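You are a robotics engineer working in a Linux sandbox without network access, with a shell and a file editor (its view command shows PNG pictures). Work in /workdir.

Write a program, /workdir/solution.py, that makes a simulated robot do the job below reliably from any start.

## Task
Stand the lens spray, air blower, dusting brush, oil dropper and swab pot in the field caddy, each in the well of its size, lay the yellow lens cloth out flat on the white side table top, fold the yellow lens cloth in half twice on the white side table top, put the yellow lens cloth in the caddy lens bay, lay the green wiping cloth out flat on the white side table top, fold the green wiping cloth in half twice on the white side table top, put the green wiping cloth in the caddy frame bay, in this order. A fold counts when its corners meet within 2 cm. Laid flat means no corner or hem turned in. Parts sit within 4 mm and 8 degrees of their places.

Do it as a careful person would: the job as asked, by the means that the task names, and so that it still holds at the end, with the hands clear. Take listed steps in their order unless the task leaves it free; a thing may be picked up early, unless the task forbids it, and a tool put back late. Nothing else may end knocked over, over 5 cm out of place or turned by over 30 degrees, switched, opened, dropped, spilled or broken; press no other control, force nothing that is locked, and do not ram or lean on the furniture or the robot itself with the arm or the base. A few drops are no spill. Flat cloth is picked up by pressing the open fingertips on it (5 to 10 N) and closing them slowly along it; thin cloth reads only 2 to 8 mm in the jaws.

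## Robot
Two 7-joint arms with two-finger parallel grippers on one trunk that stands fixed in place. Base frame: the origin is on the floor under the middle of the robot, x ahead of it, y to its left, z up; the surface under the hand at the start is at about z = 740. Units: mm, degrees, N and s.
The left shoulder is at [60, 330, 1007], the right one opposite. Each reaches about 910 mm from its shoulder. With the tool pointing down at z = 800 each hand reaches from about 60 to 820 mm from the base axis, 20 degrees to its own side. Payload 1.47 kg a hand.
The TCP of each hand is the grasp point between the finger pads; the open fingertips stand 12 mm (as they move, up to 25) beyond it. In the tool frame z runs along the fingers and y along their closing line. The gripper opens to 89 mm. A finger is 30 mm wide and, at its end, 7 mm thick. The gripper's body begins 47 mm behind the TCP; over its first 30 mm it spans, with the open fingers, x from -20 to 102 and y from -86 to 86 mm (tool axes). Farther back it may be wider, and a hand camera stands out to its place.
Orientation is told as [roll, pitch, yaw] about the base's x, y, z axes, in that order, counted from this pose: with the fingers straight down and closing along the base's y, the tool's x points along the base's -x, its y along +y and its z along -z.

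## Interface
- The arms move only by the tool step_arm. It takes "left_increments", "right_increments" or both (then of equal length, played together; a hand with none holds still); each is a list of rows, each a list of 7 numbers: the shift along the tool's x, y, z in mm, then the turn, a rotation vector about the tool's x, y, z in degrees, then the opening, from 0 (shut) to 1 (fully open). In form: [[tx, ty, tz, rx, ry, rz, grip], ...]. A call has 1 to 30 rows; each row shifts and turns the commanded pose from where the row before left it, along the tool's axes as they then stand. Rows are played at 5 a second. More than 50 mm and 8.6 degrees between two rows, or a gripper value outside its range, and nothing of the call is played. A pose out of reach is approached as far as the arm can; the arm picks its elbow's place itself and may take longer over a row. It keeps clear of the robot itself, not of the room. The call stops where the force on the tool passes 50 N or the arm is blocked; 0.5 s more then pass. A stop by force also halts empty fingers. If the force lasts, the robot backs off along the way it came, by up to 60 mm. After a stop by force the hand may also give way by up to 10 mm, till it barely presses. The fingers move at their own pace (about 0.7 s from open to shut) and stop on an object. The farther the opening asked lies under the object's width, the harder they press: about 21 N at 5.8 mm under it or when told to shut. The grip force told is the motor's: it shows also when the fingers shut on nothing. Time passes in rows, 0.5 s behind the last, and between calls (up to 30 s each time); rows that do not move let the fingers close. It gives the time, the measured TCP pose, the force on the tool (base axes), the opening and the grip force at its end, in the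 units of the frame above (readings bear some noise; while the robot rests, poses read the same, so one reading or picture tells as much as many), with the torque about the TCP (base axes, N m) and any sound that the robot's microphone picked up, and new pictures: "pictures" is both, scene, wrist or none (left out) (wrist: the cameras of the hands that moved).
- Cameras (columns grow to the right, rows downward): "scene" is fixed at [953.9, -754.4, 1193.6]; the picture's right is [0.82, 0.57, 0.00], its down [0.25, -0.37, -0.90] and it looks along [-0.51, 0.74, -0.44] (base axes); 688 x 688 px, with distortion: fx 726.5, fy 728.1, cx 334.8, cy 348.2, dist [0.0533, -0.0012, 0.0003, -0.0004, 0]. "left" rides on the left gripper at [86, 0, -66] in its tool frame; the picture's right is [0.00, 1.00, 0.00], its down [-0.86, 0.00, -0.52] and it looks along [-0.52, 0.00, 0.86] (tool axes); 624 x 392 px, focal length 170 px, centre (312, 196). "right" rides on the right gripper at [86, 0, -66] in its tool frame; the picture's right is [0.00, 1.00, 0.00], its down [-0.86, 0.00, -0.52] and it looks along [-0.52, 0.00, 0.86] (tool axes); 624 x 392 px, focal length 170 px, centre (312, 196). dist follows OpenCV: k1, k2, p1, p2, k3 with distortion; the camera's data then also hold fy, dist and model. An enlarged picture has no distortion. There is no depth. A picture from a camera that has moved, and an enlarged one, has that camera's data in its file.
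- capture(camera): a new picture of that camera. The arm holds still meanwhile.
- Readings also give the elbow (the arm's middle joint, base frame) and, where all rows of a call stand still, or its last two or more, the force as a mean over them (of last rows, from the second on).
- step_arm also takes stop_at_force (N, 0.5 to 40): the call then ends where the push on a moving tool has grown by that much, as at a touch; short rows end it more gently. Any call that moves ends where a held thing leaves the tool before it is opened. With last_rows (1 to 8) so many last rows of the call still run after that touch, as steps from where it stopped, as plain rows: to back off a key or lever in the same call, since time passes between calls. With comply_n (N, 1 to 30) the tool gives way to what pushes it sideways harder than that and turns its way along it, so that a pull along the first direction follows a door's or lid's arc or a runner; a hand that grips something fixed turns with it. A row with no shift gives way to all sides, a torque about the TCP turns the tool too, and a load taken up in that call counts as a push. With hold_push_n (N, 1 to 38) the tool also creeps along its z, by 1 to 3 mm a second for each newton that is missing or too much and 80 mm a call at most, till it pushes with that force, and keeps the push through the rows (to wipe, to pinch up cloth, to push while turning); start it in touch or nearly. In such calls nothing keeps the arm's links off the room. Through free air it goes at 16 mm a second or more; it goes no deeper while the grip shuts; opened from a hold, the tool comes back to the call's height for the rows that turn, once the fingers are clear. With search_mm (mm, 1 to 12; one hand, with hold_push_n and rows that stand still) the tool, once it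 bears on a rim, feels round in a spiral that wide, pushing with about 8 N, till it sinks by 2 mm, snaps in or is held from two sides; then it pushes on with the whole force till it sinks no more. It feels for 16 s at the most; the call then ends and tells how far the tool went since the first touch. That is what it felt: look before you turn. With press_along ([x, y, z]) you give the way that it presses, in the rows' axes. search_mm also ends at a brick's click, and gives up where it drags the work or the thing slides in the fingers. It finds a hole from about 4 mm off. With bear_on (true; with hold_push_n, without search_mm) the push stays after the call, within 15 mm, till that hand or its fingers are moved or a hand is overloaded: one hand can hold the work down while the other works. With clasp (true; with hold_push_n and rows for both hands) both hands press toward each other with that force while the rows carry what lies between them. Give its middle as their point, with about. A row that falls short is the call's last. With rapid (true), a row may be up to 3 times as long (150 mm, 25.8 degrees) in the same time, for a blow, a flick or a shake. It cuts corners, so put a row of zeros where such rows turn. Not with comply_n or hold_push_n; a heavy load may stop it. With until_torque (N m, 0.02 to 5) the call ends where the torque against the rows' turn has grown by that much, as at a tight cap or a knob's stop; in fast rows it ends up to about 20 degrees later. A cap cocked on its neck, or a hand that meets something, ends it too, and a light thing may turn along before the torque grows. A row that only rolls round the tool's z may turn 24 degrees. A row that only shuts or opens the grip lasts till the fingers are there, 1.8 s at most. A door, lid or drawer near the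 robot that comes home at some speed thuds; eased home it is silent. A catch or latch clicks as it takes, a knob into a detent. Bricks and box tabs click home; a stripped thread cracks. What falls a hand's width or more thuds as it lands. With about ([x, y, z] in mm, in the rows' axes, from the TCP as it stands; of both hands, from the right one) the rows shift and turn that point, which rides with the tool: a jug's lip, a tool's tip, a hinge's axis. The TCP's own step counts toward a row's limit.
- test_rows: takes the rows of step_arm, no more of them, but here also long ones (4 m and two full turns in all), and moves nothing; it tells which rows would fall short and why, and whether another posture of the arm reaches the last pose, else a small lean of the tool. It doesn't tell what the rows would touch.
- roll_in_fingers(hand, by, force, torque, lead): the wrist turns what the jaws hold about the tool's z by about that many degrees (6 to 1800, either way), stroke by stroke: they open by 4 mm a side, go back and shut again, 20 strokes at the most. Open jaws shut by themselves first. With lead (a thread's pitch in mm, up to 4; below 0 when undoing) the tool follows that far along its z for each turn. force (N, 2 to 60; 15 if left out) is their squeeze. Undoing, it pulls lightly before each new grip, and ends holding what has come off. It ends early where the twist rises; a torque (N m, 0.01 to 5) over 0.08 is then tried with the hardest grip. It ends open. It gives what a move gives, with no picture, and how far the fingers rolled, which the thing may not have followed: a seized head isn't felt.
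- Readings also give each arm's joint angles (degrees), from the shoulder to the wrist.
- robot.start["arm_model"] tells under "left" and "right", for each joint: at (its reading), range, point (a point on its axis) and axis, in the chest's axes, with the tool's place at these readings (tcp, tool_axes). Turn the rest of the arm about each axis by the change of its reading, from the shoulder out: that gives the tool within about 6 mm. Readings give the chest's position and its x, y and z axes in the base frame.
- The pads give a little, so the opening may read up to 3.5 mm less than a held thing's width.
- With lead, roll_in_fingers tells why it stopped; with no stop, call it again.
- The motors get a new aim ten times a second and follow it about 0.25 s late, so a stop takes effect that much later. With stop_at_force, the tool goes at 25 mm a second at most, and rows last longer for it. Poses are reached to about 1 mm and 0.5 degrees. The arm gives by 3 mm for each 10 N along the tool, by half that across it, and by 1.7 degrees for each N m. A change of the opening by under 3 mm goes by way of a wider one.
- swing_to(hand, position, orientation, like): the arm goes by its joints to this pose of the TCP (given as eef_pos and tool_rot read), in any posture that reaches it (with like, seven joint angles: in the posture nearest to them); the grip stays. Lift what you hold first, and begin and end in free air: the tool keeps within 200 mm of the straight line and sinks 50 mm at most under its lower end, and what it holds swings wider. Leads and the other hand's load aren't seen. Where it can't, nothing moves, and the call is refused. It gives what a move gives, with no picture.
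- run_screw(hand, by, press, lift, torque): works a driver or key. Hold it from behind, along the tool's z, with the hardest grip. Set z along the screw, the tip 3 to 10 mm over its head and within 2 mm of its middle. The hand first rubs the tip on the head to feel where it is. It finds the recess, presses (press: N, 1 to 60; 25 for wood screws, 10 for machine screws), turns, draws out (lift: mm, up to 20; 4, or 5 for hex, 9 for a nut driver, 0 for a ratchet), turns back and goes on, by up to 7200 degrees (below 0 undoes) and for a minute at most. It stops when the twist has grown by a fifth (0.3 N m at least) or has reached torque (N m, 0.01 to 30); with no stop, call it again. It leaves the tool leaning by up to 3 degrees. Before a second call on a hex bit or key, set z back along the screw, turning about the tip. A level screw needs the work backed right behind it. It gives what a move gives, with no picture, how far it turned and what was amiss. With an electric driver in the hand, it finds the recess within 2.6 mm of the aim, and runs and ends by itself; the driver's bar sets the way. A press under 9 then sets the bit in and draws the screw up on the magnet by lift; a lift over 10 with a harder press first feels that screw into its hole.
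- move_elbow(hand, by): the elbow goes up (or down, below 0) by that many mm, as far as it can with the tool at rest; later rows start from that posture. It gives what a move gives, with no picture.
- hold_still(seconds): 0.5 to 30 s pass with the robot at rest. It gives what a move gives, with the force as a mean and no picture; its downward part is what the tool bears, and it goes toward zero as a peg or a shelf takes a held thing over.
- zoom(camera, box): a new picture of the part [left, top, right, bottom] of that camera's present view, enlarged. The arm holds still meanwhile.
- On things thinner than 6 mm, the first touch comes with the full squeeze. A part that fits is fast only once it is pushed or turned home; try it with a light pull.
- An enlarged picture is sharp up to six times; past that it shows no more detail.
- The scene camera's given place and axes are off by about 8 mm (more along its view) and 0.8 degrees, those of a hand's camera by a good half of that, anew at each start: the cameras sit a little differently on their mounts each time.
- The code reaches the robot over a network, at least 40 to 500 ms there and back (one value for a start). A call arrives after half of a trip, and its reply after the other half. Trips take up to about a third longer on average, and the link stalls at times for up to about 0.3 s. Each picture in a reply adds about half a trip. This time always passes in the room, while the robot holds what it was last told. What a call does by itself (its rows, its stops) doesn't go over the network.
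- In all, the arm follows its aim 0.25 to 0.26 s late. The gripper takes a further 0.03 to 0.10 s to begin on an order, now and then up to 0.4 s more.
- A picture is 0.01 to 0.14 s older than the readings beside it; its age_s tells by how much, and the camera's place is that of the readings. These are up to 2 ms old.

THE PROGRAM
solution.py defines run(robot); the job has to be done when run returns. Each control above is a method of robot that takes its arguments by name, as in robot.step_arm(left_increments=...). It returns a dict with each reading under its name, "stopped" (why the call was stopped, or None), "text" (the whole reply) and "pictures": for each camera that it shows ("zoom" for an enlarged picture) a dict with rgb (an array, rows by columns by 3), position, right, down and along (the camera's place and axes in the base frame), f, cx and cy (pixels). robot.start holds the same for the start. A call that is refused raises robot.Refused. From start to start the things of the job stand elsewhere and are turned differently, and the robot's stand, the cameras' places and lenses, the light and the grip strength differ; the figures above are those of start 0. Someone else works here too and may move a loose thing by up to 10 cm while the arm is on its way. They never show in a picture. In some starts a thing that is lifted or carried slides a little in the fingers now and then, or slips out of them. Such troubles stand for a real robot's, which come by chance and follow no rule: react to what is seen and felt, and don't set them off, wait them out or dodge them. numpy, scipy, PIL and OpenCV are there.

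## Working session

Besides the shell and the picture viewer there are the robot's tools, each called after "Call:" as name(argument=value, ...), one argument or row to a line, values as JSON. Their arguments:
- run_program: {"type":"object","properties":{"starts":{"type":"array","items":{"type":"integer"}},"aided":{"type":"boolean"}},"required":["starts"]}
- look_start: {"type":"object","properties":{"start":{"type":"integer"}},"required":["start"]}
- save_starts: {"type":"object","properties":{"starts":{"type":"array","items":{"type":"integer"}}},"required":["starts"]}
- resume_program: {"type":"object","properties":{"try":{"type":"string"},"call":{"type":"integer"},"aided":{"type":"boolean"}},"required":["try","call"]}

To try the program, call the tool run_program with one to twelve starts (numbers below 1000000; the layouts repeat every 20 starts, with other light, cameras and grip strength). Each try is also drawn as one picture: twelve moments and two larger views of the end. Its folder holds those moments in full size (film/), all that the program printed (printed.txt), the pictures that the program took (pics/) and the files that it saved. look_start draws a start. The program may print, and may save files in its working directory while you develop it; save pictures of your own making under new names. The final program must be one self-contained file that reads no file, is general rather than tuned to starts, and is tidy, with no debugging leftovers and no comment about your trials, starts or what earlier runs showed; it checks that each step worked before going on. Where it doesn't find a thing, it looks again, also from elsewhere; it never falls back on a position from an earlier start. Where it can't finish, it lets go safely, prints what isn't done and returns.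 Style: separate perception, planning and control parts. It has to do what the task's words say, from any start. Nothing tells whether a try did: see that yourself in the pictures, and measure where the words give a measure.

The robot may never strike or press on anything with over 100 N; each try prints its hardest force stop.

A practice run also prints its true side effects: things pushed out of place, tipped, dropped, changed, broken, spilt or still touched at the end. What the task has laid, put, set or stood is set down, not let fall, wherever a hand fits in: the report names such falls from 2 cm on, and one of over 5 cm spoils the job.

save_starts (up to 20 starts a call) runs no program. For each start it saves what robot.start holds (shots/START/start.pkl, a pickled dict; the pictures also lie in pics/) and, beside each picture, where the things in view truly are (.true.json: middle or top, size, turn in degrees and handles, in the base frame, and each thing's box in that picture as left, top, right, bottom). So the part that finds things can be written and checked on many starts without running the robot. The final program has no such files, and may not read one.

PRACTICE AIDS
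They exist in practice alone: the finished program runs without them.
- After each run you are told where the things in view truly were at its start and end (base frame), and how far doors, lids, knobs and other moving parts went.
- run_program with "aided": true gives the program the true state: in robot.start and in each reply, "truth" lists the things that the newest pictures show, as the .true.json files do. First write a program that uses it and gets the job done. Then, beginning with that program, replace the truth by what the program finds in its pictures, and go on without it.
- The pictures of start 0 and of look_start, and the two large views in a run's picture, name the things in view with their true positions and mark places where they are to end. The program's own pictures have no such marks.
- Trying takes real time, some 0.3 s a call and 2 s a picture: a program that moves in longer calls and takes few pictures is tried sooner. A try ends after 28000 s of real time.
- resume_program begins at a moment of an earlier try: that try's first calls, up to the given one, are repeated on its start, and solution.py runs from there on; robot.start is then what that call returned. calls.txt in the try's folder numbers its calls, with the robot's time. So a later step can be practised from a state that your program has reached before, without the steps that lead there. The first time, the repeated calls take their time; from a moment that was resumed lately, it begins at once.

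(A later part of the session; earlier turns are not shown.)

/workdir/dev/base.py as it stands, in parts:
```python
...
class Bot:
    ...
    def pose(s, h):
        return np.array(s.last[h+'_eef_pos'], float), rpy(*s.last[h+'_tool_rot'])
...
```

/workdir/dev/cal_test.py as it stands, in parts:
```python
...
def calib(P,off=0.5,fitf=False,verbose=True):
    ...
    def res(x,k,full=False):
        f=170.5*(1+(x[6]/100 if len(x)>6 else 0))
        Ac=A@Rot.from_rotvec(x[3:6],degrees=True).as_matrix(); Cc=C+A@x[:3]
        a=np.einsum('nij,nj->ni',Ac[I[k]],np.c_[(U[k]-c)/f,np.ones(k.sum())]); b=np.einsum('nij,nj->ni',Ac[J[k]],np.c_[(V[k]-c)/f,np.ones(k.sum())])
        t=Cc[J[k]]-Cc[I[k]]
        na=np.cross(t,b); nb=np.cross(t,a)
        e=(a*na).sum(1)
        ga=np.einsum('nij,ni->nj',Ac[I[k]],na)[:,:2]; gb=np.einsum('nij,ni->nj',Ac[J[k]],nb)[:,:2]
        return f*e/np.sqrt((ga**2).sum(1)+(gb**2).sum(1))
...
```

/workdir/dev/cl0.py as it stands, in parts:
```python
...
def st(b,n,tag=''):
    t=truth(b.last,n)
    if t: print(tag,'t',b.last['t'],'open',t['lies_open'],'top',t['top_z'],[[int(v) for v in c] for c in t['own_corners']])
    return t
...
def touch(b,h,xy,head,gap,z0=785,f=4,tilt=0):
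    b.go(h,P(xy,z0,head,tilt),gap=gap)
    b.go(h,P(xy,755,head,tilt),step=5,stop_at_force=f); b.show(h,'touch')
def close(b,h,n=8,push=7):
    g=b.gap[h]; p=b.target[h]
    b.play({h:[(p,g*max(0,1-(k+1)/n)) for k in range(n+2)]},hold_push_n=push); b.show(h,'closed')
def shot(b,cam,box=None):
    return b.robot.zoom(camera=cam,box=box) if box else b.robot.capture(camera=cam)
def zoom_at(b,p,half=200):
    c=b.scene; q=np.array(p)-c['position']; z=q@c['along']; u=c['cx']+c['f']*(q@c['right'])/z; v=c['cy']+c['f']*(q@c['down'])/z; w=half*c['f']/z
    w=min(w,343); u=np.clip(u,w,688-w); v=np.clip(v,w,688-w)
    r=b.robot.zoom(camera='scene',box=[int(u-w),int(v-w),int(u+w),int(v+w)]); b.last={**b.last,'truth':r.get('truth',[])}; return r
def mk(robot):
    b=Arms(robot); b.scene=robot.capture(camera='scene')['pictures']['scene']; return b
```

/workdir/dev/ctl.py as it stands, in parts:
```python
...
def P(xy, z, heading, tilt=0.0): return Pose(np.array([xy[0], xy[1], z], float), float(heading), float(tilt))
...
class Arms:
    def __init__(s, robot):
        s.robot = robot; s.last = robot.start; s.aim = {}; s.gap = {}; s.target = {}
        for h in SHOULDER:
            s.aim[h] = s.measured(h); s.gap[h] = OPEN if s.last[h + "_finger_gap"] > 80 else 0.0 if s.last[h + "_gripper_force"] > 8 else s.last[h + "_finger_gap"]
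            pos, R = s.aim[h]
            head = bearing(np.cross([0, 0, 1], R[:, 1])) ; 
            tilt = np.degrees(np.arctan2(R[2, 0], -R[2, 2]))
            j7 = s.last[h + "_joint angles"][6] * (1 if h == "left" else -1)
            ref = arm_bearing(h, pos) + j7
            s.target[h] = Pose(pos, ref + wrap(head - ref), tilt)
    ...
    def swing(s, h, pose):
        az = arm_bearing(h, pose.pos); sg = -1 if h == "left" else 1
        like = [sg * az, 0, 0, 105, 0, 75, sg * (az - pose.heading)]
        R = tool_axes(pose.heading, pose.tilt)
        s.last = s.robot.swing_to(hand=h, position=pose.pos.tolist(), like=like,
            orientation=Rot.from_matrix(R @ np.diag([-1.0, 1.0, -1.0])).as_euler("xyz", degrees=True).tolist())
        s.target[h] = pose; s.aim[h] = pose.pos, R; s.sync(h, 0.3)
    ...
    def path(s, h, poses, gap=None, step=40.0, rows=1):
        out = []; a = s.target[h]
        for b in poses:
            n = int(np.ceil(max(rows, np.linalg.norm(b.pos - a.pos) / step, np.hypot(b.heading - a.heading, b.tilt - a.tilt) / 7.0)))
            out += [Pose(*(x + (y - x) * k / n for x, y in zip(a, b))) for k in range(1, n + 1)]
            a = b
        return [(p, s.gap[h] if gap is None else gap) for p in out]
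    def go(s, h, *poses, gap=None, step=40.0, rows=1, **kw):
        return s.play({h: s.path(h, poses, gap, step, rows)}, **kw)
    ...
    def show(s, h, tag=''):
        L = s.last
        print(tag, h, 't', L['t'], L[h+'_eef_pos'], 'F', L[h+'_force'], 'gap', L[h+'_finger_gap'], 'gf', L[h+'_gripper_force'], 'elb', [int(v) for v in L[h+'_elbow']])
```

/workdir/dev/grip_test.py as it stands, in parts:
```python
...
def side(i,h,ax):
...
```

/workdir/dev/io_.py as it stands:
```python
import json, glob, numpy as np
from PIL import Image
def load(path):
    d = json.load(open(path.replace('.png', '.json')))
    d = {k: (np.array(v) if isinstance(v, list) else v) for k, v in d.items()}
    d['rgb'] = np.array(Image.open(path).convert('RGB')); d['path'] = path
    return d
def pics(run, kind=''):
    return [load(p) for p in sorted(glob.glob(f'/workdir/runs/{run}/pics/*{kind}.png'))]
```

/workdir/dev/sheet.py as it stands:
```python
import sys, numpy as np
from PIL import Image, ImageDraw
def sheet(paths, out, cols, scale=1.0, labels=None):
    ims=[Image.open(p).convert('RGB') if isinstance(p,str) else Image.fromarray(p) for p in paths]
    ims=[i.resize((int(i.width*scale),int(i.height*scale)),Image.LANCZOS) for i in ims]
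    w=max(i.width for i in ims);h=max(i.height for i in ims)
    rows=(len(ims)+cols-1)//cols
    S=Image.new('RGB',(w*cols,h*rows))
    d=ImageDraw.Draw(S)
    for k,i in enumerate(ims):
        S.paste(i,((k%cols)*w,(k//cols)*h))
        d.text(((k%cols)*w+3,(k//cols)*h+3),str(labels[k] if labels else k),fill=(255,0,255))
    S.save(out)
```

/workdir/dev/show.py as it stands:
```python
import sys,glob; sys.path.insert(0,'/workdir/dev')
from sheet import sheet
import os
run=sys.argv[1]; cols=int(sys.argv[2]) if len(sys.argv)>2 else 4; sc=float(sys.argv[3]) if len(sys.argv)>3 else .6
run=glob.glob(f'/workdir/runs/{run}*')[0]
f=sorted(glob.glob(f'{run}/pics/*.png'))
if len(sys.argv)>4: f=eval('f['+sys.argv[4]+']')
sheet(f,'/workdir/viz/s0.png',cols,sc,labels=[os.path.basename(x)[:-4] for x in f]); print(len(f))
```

View /workdir/viz/s0.png

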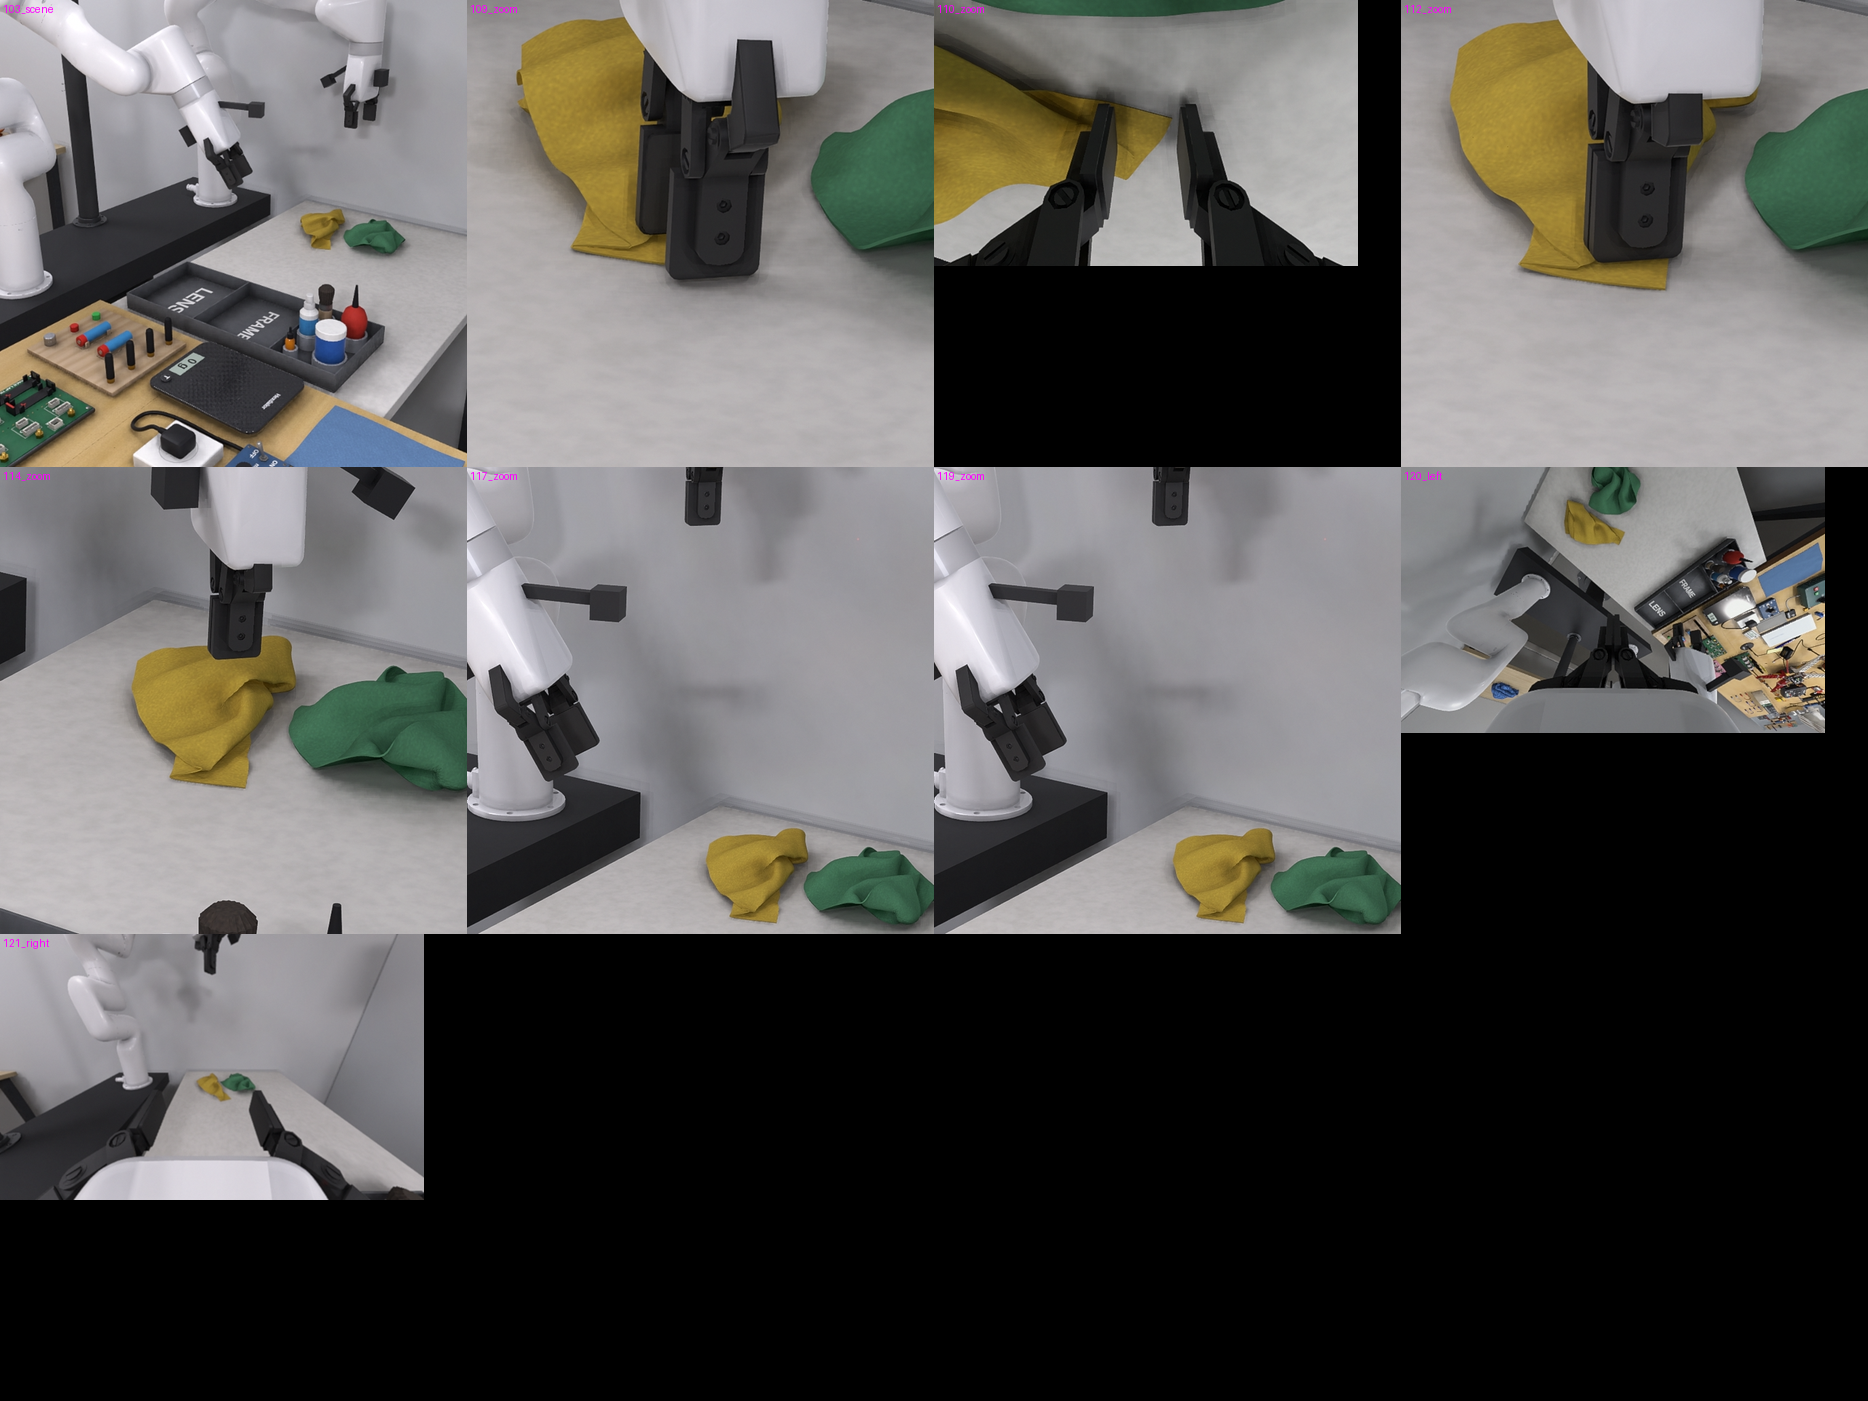

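```bash
cd /workdir; cat > solution.py <<'E'
import sys; sys.path.insert(0,'/workdir/dev')
from cl0 import *
def run(robot):
    b = mk(robot); h='left'; t0=time.time()
    b.swing(h,P([430,250],1000,0,0))
    b.go('right',P([430,-150],950,20,30),gap=89)
    xy=[470,232]
    b.go(h,P(xy,850,45),gap=30)
    touch(b,h,xy,45,30)
    shot(b,h,[212,150,412,320])
    close(b,h)
    shot(b,h,[212,150,412,320])
    b.go(h,P(xy,850,45),step=20); b.show(h); zoom_at(b,[482,218,800],150); st(b,Y,'lift')
    b.go(h,P([420,170],1170,45),step=30); b.show(h); zoom_at(b,[420,170,980],230); st(b,Y,'hang')
    b.last=robot.hold_still(seconds=2); zoom_at(b,[420,170,980],230); st(b,Y,'hang')
    shot(b,'left')
    b.go('right',P([420,-100],1000,90,70),gap=89,pictures='wrist'); b.show('right')
    print(time.time()-t0)
    print('.'*600)
E
```

```text
(no output)
```

Call:
resume_program(
  try="004_start5",
  call=80,
  aided=true,
)

```text
start 5: the program ran to its end; ended at 145 s after 17 calls; force stops 0; side effects: lens cloth is still touched; picture: runs/007_start5/film.png
truly, at the start (base frame, mm): dusting brush middle [407.0, 149.0, 785.0], turned 146.0 degrees; lens spray middle [452.0, 12.0, 790.0], turned 65.0 degrees; oil dropper middle [306.0, -47.0, 772.0], turned -72.0 degrees; air blower middle [540.0, 40.0, 799.0], turned -49.0 degrees; swab pot middle [361.0, 44.0, 780.0], turned 62.0 degrees; yellow lens cloth middle [417.0, 313.0, 755.0], its own corners [[340.0, 347.0, 741.0], [391.0, 320.0, 741.0], [497.0, 216.0, 741.0], [355.0, 313.0, 760.0]], 27% lying open; white side table top top [560.0, 98.0, 740.0], turned -90.0 degrees; caddy lens bay top [394.0, -177.0, 744.0], turned -90.0 degrees; green wiping cloth middle [565.0, 322.0, 757.0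], its own corners [[598.0, 371.0, 741.0], [621.0, 303.0, 742.0], [605.0, 305.0, 780.0], [471.0, 347.0, 741.0]], 26% lying open; caddy frame bay top [559.0, -177.0, 744.0], turned -90.0 degrees; field caddy middle [538.0, -177.0, 757.0], turned -90.0 degrees; stub aerial middle [495.0, -349.0, 795.0], turned -90.0 degrees; stub aerial middle [495.0, -393.0, 795.0], turned -90.0 degrees; green key cap middle [333.0, -365.0, 775.0], turned -90.0 degrees; round cell middle [435.0, -415.0, 781.0], turned -90.0 degrees; round cell middle [383.0, -415.0, 781.0], turned -90.0 degrees
truly, at the end (base frame, mm): dusting brush middle [665.0, -118.0, 789.0], turned 101.0 degrees; lens spray middle [665.0, -178.0, 793.0], turned 35.0 degrees; oil dropper middle [665.0, -237.0, 776.0], turned -111.0 degrees; air blower middle [729.0, -134.0, 803.0], turned -90.0 degrees; swab pot middle [729.0, -220.0, 784.0], turned 22.0 degrees; yellow lens cloth middle [417.0, 166.0, 1008.0], its own corners [[440.0, 211.0, 859.0], [381.0, 146.0, 909.0], [428.0, 100.0, 1141.0], [364.0, 143.0, 990.0]], 13% lying open; white side table top top [560.0, 98.0, 740.0], turned -90.0 degrees; caddy lens bay top [394.0, -177.0, 744.0], turned -90.0 degrees; green wiping cloth middle [564.0, 322.0, 757.0], its own corners [[598.0, 371.0, 741.0], [621.0, 303.0, 742.0], [605.0, 305.0, 780.0], [471.0, 344.0, 741.0]], 26% lying open; caddy frame bay top [559.0, -177.0, 744.0], turned -90.0 degrees; field caddy middle [538.0, -177.0, 757.0], turned -90.0 degrees; stub aerial middle [495.0, -349.0, 795.0], turned -90.0 degrees; green key cap middle [333.0, -365.0, 775.0], turned -90.0 degrees; stub aerial middle [495.0, -393.0, 795.0], turned -90.0 degrees; round cell middle [435.0, -415.0, 781.0], turned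 -90.0 degrees; round cell middle [383.0, -415.0, 781.0], turned -90.0 degrees
  stopped: stopped in row 5 (left hand): the force on the tool changed by as much as was asked; the commanded pose now li
touch left t 131.0 [470.6, 232.0, 767.1] F [0.1, 0.5, 1.4] gap 29.6 gf 0.1 elb [175, 309, 1281]
closed left t 133.9 [471.3, 231.5, 766.7] F [-1.1, 0.3, 7.5] gap 1.8 gf 16.4 elb [175, 309, 1281]
 left t 135.7 [468.9, 233.3, 846.5] F [0.6, 0.0, 0.3] gap 1.8 gf 17.3 elb [118, 315, 1300]
lift t 135.7 open 0.27 top 843.0 [[354, 365, 741], [392, 317, 741], [492, 186, 813], [361, 316, 765]]
 left t 138.6 [420.2, 170.0, 1166.6] F [0.3, 0.4, 0.9] gap 1.8 gf 17.3 elb [40, 323, 1303]
hang t 138.6 open 0.12 top 1163.0 [[436, 197, 858], [378, 146, 910], [433, 104, 1141], [361, 146, 990]]
hang t 141.3 open 0.13 top 1163.0 [[441, 211, 859], [379, 147, 909], [427, 100, 1141], [364, 143, 990]]
 right t 144.5 [417.8, -98.5, 998.6] F [-0.3, -0.3, -0.1] gap 88.9 gf 0.0 elb [111, -590, 1142]
114.67757749557495
........................................................................................................................................................................................................................................................................................................................................................................................................................................................................................................................................................................................................................
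```

```bash
cd /workdir; python3 dev/show.py 007 4 .68 '1:'
```

```text
7
```

View /workdir/viz/s0.png

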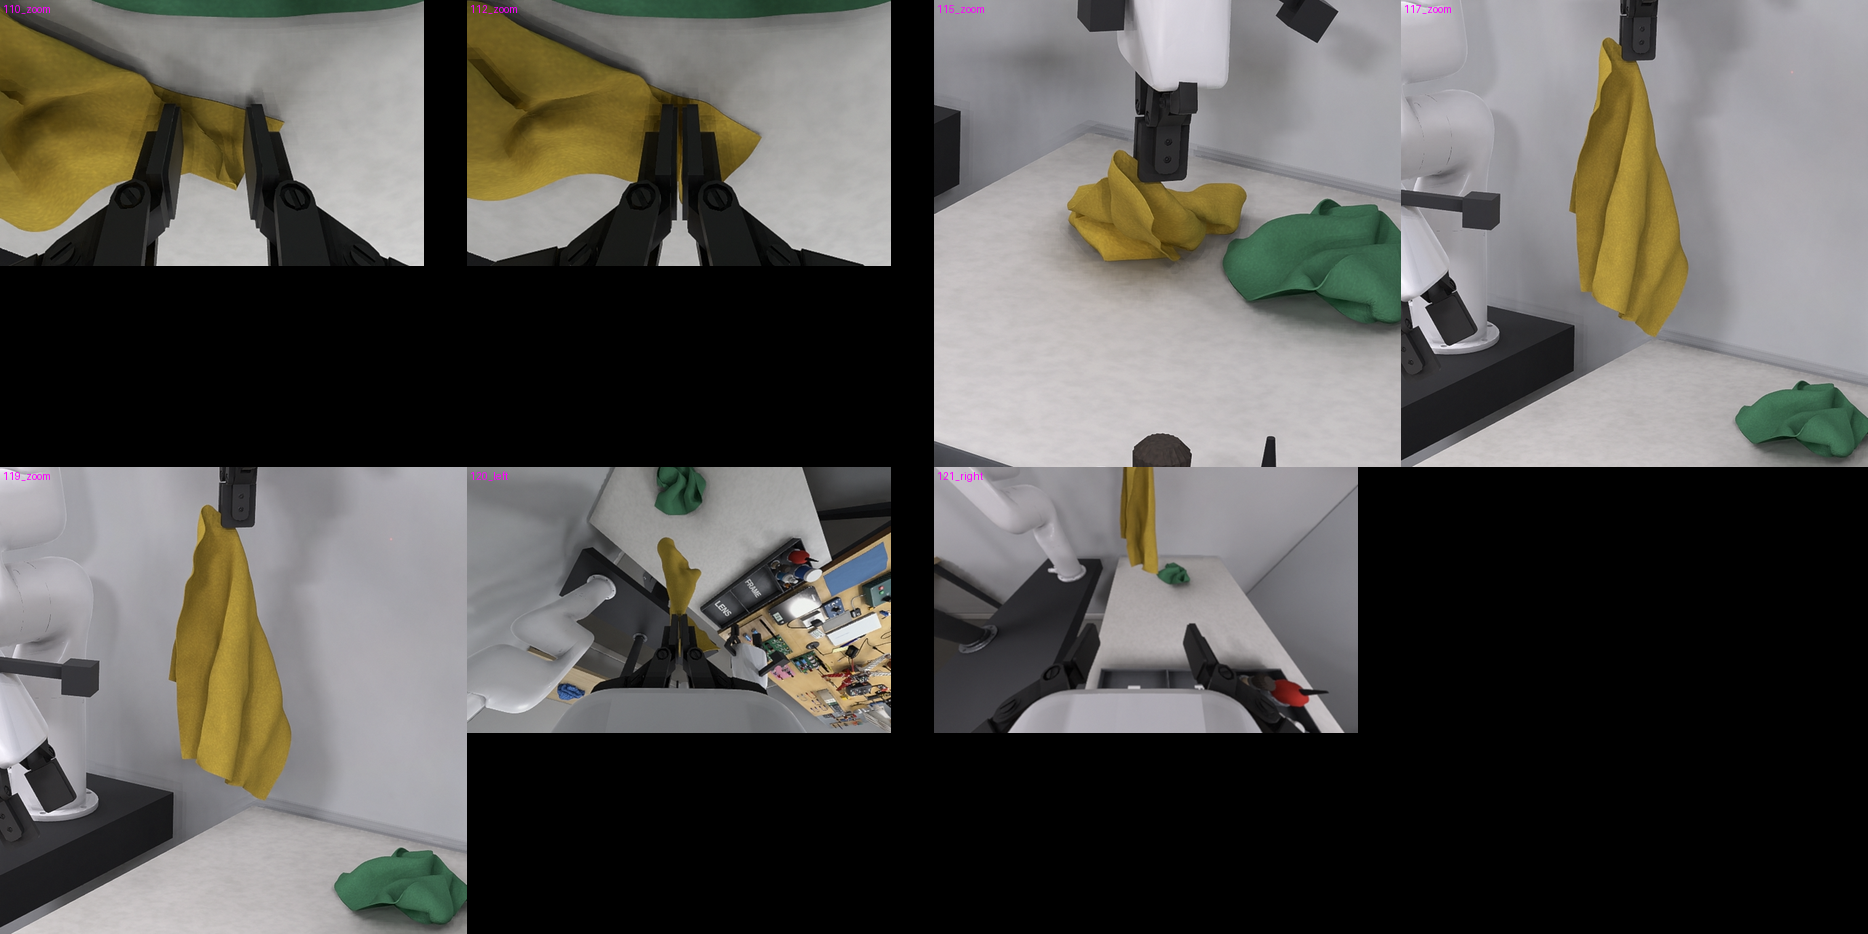

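```bash
mkdir -p /workdir/src; cd /workdir; cat > src/a_common.py <<'E'
"""Packs the field caddy: five tools into their wells, two cloths laid flat, folded and stowed.

The file has four parts: what is known beforehand, perception, planning and control. The job
itself, which strings them together, comes last. Units are mm, degrees, N and s, in the base frame.
"""
import itertools
from collections import namedtuple

import cv2
import numpy as np
from scipy import ndimage
from scipy.optimize import least_squares, minimize
from scipy.spatial.transform import Rotation

# ======================================================================================
# Known shapes and small helpers
# ======================================================================================

HANDS = ("left", "right")
SHOULDER = {"left": np.array([60.0, 330.0, 1007.0]), "right": np.array([60.0, -330.0, 1007.0])}
FULL_GAP = 89.0
UP = np.array([0.0, 0.0, 1.0])
TOOL_AT_ZERO = np.diag([-1.0, 1.0, -1.0])

TABLE_Z = 740.0
TABLE_SIZE = np.array([570.0, 763.0])

# The caddy, in its own frame: x along it toward the wells, heights over the table.
CADDY_SIZE = np.array([456.0, 182.0])
CADDY_FLOOR, CADDY_RIM, CADDY_WALL = 4.0, 30.0, 34.0
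BAY_SIZE = np.array([162.0, 176.0])

# profile: (height, radius) from the foot up; paint: (up to this height, colour);
# well: its middle in the caddy; hold: height of the TCP and how far it stays behind the axis.
Tool = namedtuple("Tool", "name profile paint well well_radius hold width")
TOOLS = (
    Tool("lens spray", ((0, 16), (67, 16), (75, 9.5), (85, 9.5), (85.1, 6.5), (99, 6.5)),
         ((28, "white"), (58, "sky"), (99, "white")), (128.0, 0.0), 17.0, (62.0, 8.0), 32.0),
    Tool("air blower", ((0, 19), (28, 19), (44, 22), (56, 22), (70, 17), (78, 6), (118, 2)),
         ((78, "red"), (118, "dark")), (192.0, 43.0), 20.0, (62.0, 8.0), 44.0),
    Tool("dusting brush", ((0, 12), (58, 12), (82, 14.5), (88, 10), (90, 4)),
         ((46, "tan"), (58, "white"), (90, "dark")), (128.0, 60.0), 13.0, (59.0, 14.0), 24.0),
    Tool("oil dropper", ((0, 8), (42, 8), (45, 5), (54, 5), (54.1, 2.5), (64, 1.6)),
         ((45, "orange"), (64, "dark")), (128.0, -60.0), 9.0, (58.0, 3.0), 16.0),
    Tool("swab pot", ((0, 24), (68, 24), (68.1, 25), (80, 25)),
         ((68, "blue"), (80, "white")), (192.0, -43.0), 25.0, (75.0, 5.0), 50.0),
)

Cloth = namedtuple("Cloth", "name colour bay")
CLOTHS = (Cloth("yellow lens cloth", "yellow", (-144.0, 0.0)),
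          Cloth("green wiping cloth", "green", (21.0, 0.0)))

# A hand's pose: the TCP, the bearing of its camera side, and the fingers' lean toward that side.
Pose = namedtuple("Pose", "pos heading tilt")


class Trouble(Exception):
    """A step cannot be finished."""


def pose_at(xy, z, heading, tilt=0.0):
    return Pose(np.array([xy[0], xy[1], z], float), float(heading), float(tilt))


def raised(pose, z):
    return pose_at(pose.pos, z, pose.heading, pose.tilt)


def wrap(angle):
    return (angle + 180.0) % 360.0 - 180.0


def toward(angle):
    return np.array([np.cos(np.radians(angle)), np.sin(np.radians(angle))])


def bearing(vector):
    return float(np.degrees(np.arctan2(vector[1], vector[0])))


def turned(angle):
    """The matrix of a turn in the table's plane."""
    c, s = toward(angle)
    return np.array([[c, -s], [s, c]])


def length(vector):
    return np.linalg.norm(vector, axis=-1)


def unit(vector):
    return vector / np.maximum(length(vector), 1e-9)[..., None]


def at_height(xy, z):
    xy = np.asarray(xy, float)[..., :2]
    return np.concatenate([xy, np.full(xy.shape[:-1] + (1,), float(z))], axis=-1)


def tool_axes(heading, tilt):
    spin = Rotation.from_euler("ZY", [heading, -tilt], degrees=True).as_matrix()
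    return spin @ np.diag([1.0, -1.0, -1.0])


def read_pose(reply, hand):
    """The measured TCP and tool axes of a hand."""
    spin = Rotation.from_euler("xyz", reply[hand + "_tool_rot"], degrees=True).as_matrix()
    return np.array(reply[hand + "_eef_pos"], float), spin @ TOOL_AT_ZERO


def fingertip(gap):
    """How far the fingertips stand beyond the TCP at this opening."""
    return float(np.sqrt(55.0 ** 2 - (gap / 2 - 9.0) ** 2) - 30.0)


def gripper_boxes(gap):
    """The gripper as boxes (low corner, high corner) in tool axes; the first four are fingers."""
    half, tip = gap / 2, fingertip(gap)
    boxes = []
    for x, y0, y1, z0, z1 in ((15, half, half + 7, tip - 10, tip),
                              (16, half, half + 14, tip - 42, tip - 10),
                              (16, half - 3, half + 34, tip - 72, tip - 40),
                              (8, 0, half + 42, -100, tip - 60)):
        boxes += [((-x, y0, z0), (x, y1, z1)), ((-x, -y1, z0), (x, -y0, z1))]
    boxes += [((-22, -54, -80), (22, 54, -47)), ((-38, -54, -150), (38, 54, -80)),
              ((-60, -22, -122), (-30, 22, -78)), ((70, -16, -100), (108, 16, -62)),
              ((-45, -45, -260), (45, 45, -150))]
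    return np.array(boxes, float)


class Frame:
    """A place and turn in the table's plane."""

    def __init__(self, origin, angle):
        self.origin, self.angle = np.array(origin, float), float(angle)

    def to_base(self, local):
        return self.origin + np.asarray(local, float) @ turned(self.angle).T

    def to_local(self, xy):
        return (np.asarray(xy, float)[..., :2] - self.origin) @ turned(self.angle)


E
cat > src/b_view.py <<'E'
# ======================================================================================
# Perception: pictures and cameras
# ======================================================================================

# log(red / green) and log(blue / green) of each paint, in white light
CHROMA = {"red": (1.30, -0.10), "orange": (0.52, -1.45), "yellow": (0.17, -1.20),
          "tan": (0.14, -0.24), "blue": (-0.63, 0.64), "sky": (-0.78, 0.37),
          "green": (-0.78, -0.35), "white": (0.0, 0.0)}


class View:
    """A hand camera's picture. `mounts` maps each hand to its camera's error in place and turn."""

    def __init__(self, picture, hand, reply, mounts):
        self.rgb = np.ascontiguousarray(picture["rgb"])
        self.hand, self.mounts = hand, mounts
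        self.focal = float(picture["f"])
        self.middle = np.array([picture["cx"], picture["cy"]], float) - 0.5
        u, _, v = np.linalg.svd(np.stack([picture[k] for k in ("right", "down", "along")], 1))
        self.told_axes, self.told_place = u @ v, np.array(picture["position"], float)
        self.grippers = [(*read_pose(reply, h), reply[h + "_finger_gap"]) for h in HANDS]
        self._paints = self._free = None

    @property
    def place(self):
        return self.told_place + self.told_axes @ self.mounts[self.hand][:3]

    @property
    def axes(self):
        turn = Rotation.from_rotvec(self.mounts[self.hand][3:], degrees=True)
        return self.told_axes @ turn.as_matrix()

    def project(self, points):
        seen = (np.asarray(points, float) - self.place) @ self.axes
        return seen[..., :2] / np.maximum(seen[..., 2:], 1e-3) * self.focal + self.middle

    def rays(self, pixels):
        return at_height((np.asarray(pixels, float) - self.middle) / self.focal, 1.0) @ self.axes.T

    def on_plane(self, pixels, z):
        rays = self.rays(pixels)
        return self.place + rays * ((z - self.place[2]) / rays[..., 2:])

    def sample(self, image, points, outside=0.0):
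        """The values of an image of this view at the points of an array (rows, columns, 3)."""
        pixels = np.clip(self.project(points), -1e4, 1e4).astype(np.float32)
        return cv2.remap(image, pixels[..., 0], pixels[..., 1], cv2.INTER_LINEAR,
                         borderValue=(outside,) * 3)

    @property
    def grey(self):
        return cv2.cvtColor(self.rgb, cv2.COLOR_RGB2GRAY).astype(np.float32)

    @property
    def free(self):
        """1 where no gripper hides the room, else 0."""
        if self._free is None:
            free = np.ones(self.rgb.shape[:2], np.uint8)
            for tcp, axes, gap in self.grippers:
                for low, high in gripper_boxes(gap):
                    corners = np.array(list(itertools.product(*zip(low - 1, high + 1))))
                    corners = corners @ axes.T + tcp
                    if ((corners - self.place) @ self.axes[:, 2]).min() > 5:
                        hull = cv2.convexHull(np.round(self.project(corners)).astype(np.int32))
                        cv2.fillConvexPoly(free, hull, 0)
            self._free = free.astype(np.float32)
        return self._free

    def paint(self, colour):
        """1 where the picture shows this colour, else 0."""
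        if self._paints is None:
            self._paints = classify_colours(self.rgb)
        return (self._paints == (*CHROMA, "dark").index(colour)).astype(np.float32)


def classify_colours(rgb):
    """The index in CHROMA of each pixel's colour, or one past its end for dark grey."""
    smooth = cv2.GaussianBlur(rgb.astype(np.float32), (0, 0), 0.7) + 4.0
    chroma = np.log(smooth[..., (0, 2)] / smooth[..., 1:2])
    light = smooth.max(axis=2)
    neutral = (length(chroma) < 0.25) & (light > 70)
    if neutral.sum() < 200:
        neutral = length(chroma) <= np.percentile(length(chroma), 5)
    chroma -= np.median(chroma[neutral], axis=0)
    strength = length(chroma)
    paints = np.array(list(CHROMA.values()))
    names = list(CHROMA)
    hues = unit(chroma) @ unit(paints[:-1]).T
    hues[..., names.index("tan")] = -1.0
    labels = hues.argmax(axis=2)
    labels[(strength < 0.45 * length(paints)[labels]) | (hues.max(axis=2) < 0.9)] = names.index("white")
    tan = (unit(chroma) @ unit(paints[names.index("tan")]) > 0.9) & (strength > 0.15) & (strength < 0.55)
    labels[tan] = names.index("tan")
    labels[(light < 0.45 * np.percentile(light[neutral], 75)) & (strength < 0.4)] = len(names)
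    return labels


def plane_grid(low, high, step, z):
    """Points on a level plane, as an array indexed by x and y."""
    xs, ys = (np.arange(a, b, step) for a, b in zip(low, high))
    return at_height(np.stack(np.meshgrid(xs, ys, indexing="ij"), axis=-1), z)


def level_features(view):
    """SIFT features of a view as seen straight down: their pixels in the view and descriptors."""
    depth = view.place[2] - TABLE_Z
    grid = plane_grid(view.place[:2] - 1.5 * depth, view.place[:2] + 1.5 * depth,
                      depth / 200.0, TABLE_Z)
    valid = cv2.erode((view.sample(view.free, grid) > 0.99).astype(np.uint8), np.ones((9, 9)))
    image = view.sample(view.grey, grid).astype(np.uint8)
    sift = cv2.SIFT_create(700, contrastThreshold=0.02, enable_precise_upscale=True)
    points, descriptors = sift.detectAndCompute(image, valid)
    if len(points) < 2:
        return np.zeros((0, 2)), np.zeros((0, 128), np.float32)
    cells = np.array([point.pt[::-1] for point in points])
    return view.project(at_height(grid[0, 0, :2] + cells * depth / 200.0, TABLE_Z)), descriptors


def calibrate_mounts(views):
    """How each hand camera really sits on its mount, from the same features seen in many poses."""
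    features = [level_features(view) for view in views]
    pairs, first, second = [], [], []
    for i, j in itertools.combinations(range(len(views)), 2):
        if min(len(features[i][0]), len(features[j][0])) < 2:
            continue
        if length(views[i].told_place - views[j].told_place) < 30:
            continue
        for best, next_best in cv2.BFMatcher().knnMatch(features[i][1], features[j][1], k=2):
            if best.distance < 0.75 * next_best.distance:
                pairs.append((i, j))
                first.append((features[i][0][best.queryIdx] - views[i].middle) / views[i].focal)
                second.append((features[j][0][best.trainIdx] - views[j].middle) / views[j].focal)
    if len(pairs) < 100:
        raise Trouble("the hand cameras show too few features to be calibrated")
    pairs, first, second = np.array(pairs), at_height(first, 1.0), at_height(second, 1.0)
    told_axes = np.array([view.told_axes for view in views])
    told_places = np.array([view.told_place for view in views])
    owner = np.array([HANDS.index(view.hand) for view in views])
    spread = np.tile([5.0, 5.0, 5.0, 0.5, 0.5, 0.5], 2)

    def misses(errors, use):
        """How far, in pixels, the two rays of each match are from meeting."""
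        errors = errors.reshape(2, 6)[owner]
        axes = told_axes @ Rotation.from_rotvec(errors[:, 3:], degrees=True).as_matrix()
        places = told_places + np.einsum("nij,nj->ni", told_axes, errors[:, :3])
        i, j = pairs[use].T
        a = np.einsum("nij,nj->ni", axes[i], first[use])
        b = np.einsum("nij,nj->ni", axes[j], second[use])
        across_a, across_b = np.cross(places[j] - places[i], b), np.cross(places[j] - places[i], a)
        slope = np.hstack([np.einsum("nij,ni->nj", axes[i], across_a)[:, :2],
                           np.einsum("nij,ni->nj", axes[j], across_b)[:, :2]])
        return views[0].focal * (a * across_a).sum(axis=1) / length(slope)

    errors = np.zeros(12)
    for gate, scale in ((10.0, 2.0), (2.5, 0.6), (1.0, 0.3)):
        use = abs(misses(errors, slice(None))) < gate
        errors = least_squares(lambda e: np.r_[misses(e, use), 0.1 * e / spread], errors,
                               loss="cauchy", f_scale=scale).x
    return dict(zip(HANDS, errors.reshape(2, 6)))


E
cat > dev/t_cal.py <<'E'
import sys; sys.path.insert(0,'/workdir/dev')
from io_ import *
exec(open('/workdir/src/a_common.py').read()+open('/workdir/src/b_view.py').read())
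import time
def fake(p,h):
    A=np.stack([p['right'],p['down'],p['along']],1); Ct=np.array([[0,1,0],[-.8556,0,-.5176],[-.5176,0,.8556]]).T
    R=A@Ct.T; tcp=p['position']-R@[86.7,0,-66.6]
    r={}
    for k in HANDS: r[k+'_eef_pos']=tcp; r[k+'_tool_rot']=Rotation.from_matrix(R@TOOL_AT_ZERO).as_euler('xyz',degrees=True); r[k+'_finger_gap']=89
    return r
np.set_printoptions(suppress=True,precision=2,linewidth=160)
for s in (0,1,4):
    P=pics(f'003_start{s}','right'); M={h:np.zeros(6) for h in HANDS}
    V=[View(p,'right',fake(p,'right'),M) for p in P]
    for idx in (range(13),range(5),range(5,13),(0,7,10,12),(0,4,7,10,12),(0,2,4,6,7,10)):
        t=time.time(); print(s,list(idx),calibrate_mounts([V[i] for i in idx])['right'],round(time.time()-t,1))
pal=np.array([[255,0,0],[255,128,0],[255,255,0],[200,160,110],[0,0,255],[0,200,255],[0,160,0],[220,220,220],[0,0,0]],np.uint8)
out=[]
for s in (13,14,15):
  for h in HANDS:
    p=load(f'/workdir/shots/{s}/pics/000_{h}.png'); v=View(p,h,fake(p,h),M)
    out.append((pal[classify_colours(v.rgb)]*(0.6+0.4*v.free[...,None])).astype(np.uint8))
from sheet import sheet
sheet(out,'/workdir/viz/s0.png',3)
E
python3 dev/t_cal.py
```

```text
0 [0, 1, 2, 3, 4, 5, 6, 7, 8, 9, 10, 11, 12] [ -2.72  -0.79 -11.09  -0.1    0.33  -0.49] 1.3
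0 [0, 1, 2, 3, 4] [ -2.7   -0.54 -11.02  -0.09   0.32  -0.48] 0.5
0 [5, 6, 7, 8, 9, 10, 11, 12] [ -2.7   -0.84 -11.18  -0.13   0.34  -0.48] 0.7
0 [0, 7, 10, 12] [ -3.34   0.5  -14.19  -0.02   0.4   -0.48] 0.3
0 [0, 4, 7, 10, 12] [ -3.01   0.21 -13.5   -0.05   0.37  -0.47] 0.4
0 [0, 2, 4, 6, 7, 10] [ -2.61  -0.72 -11.33  -0.11   0.31  -0.46] 0.5
1 [0, 1, 2, 3, 4, 5, 6, 7, 8, 9, 10, 11, 12] [ 3.81  2.16  6.96 -0.25  0.01  0.04] 1.1
1 [0, 1, 2, 3, 4] [ 3.44  2.26  7.13 -0.31  0.05  0.13] 0.4
1 [5, 6, 7, 8, 9, 10, 11, 12] [ 3.94  2.32  6.86 -0.21 -0.02  0.03] 0.6
1 [0, 7, 10, 12] [ 3.83  2.65  7.77 -0.15  0.02  0.  ] 0.3
1 [0, 4, 7, 10, 12] [ 4.05  2.18  7.85 -0.22 -0.01  0.03] 0.4
1 [0, 2, 4, 6, 7, 10] [ 3.86  2.26  7.42 -0.22  0.01  0.02] 0.5
4 [0, 1, 2, 3, 4, 5, 6, 7, 8, 9, 10, 11, 12] [-0.2   1.1   3.59  0.09  0.45  0.15] 1.3
4 [0, 1, 2, 3, 4] [-0.16  1.33  3.82  0.13  0.44  0.2 ] 0.5
4 [5, 6, 7, 8, 9, 10, 11, 12] [-0.26  0.9   3.51  0.06  0.44  0.12] 0.7
4 [0, 7, 10, 12] [0.02 0.49 4.4  0.02 0.43 0.11] 0.4
4 [0, 4, 7, 10, 12] [-0.09  0.61  4.1   0.03  0.45  0.11] 0.4
4 [0, 2, 4, 6, 7, 10] [-0.31  0.73  3.38  0.01  0.46  0.12] 0.5
```

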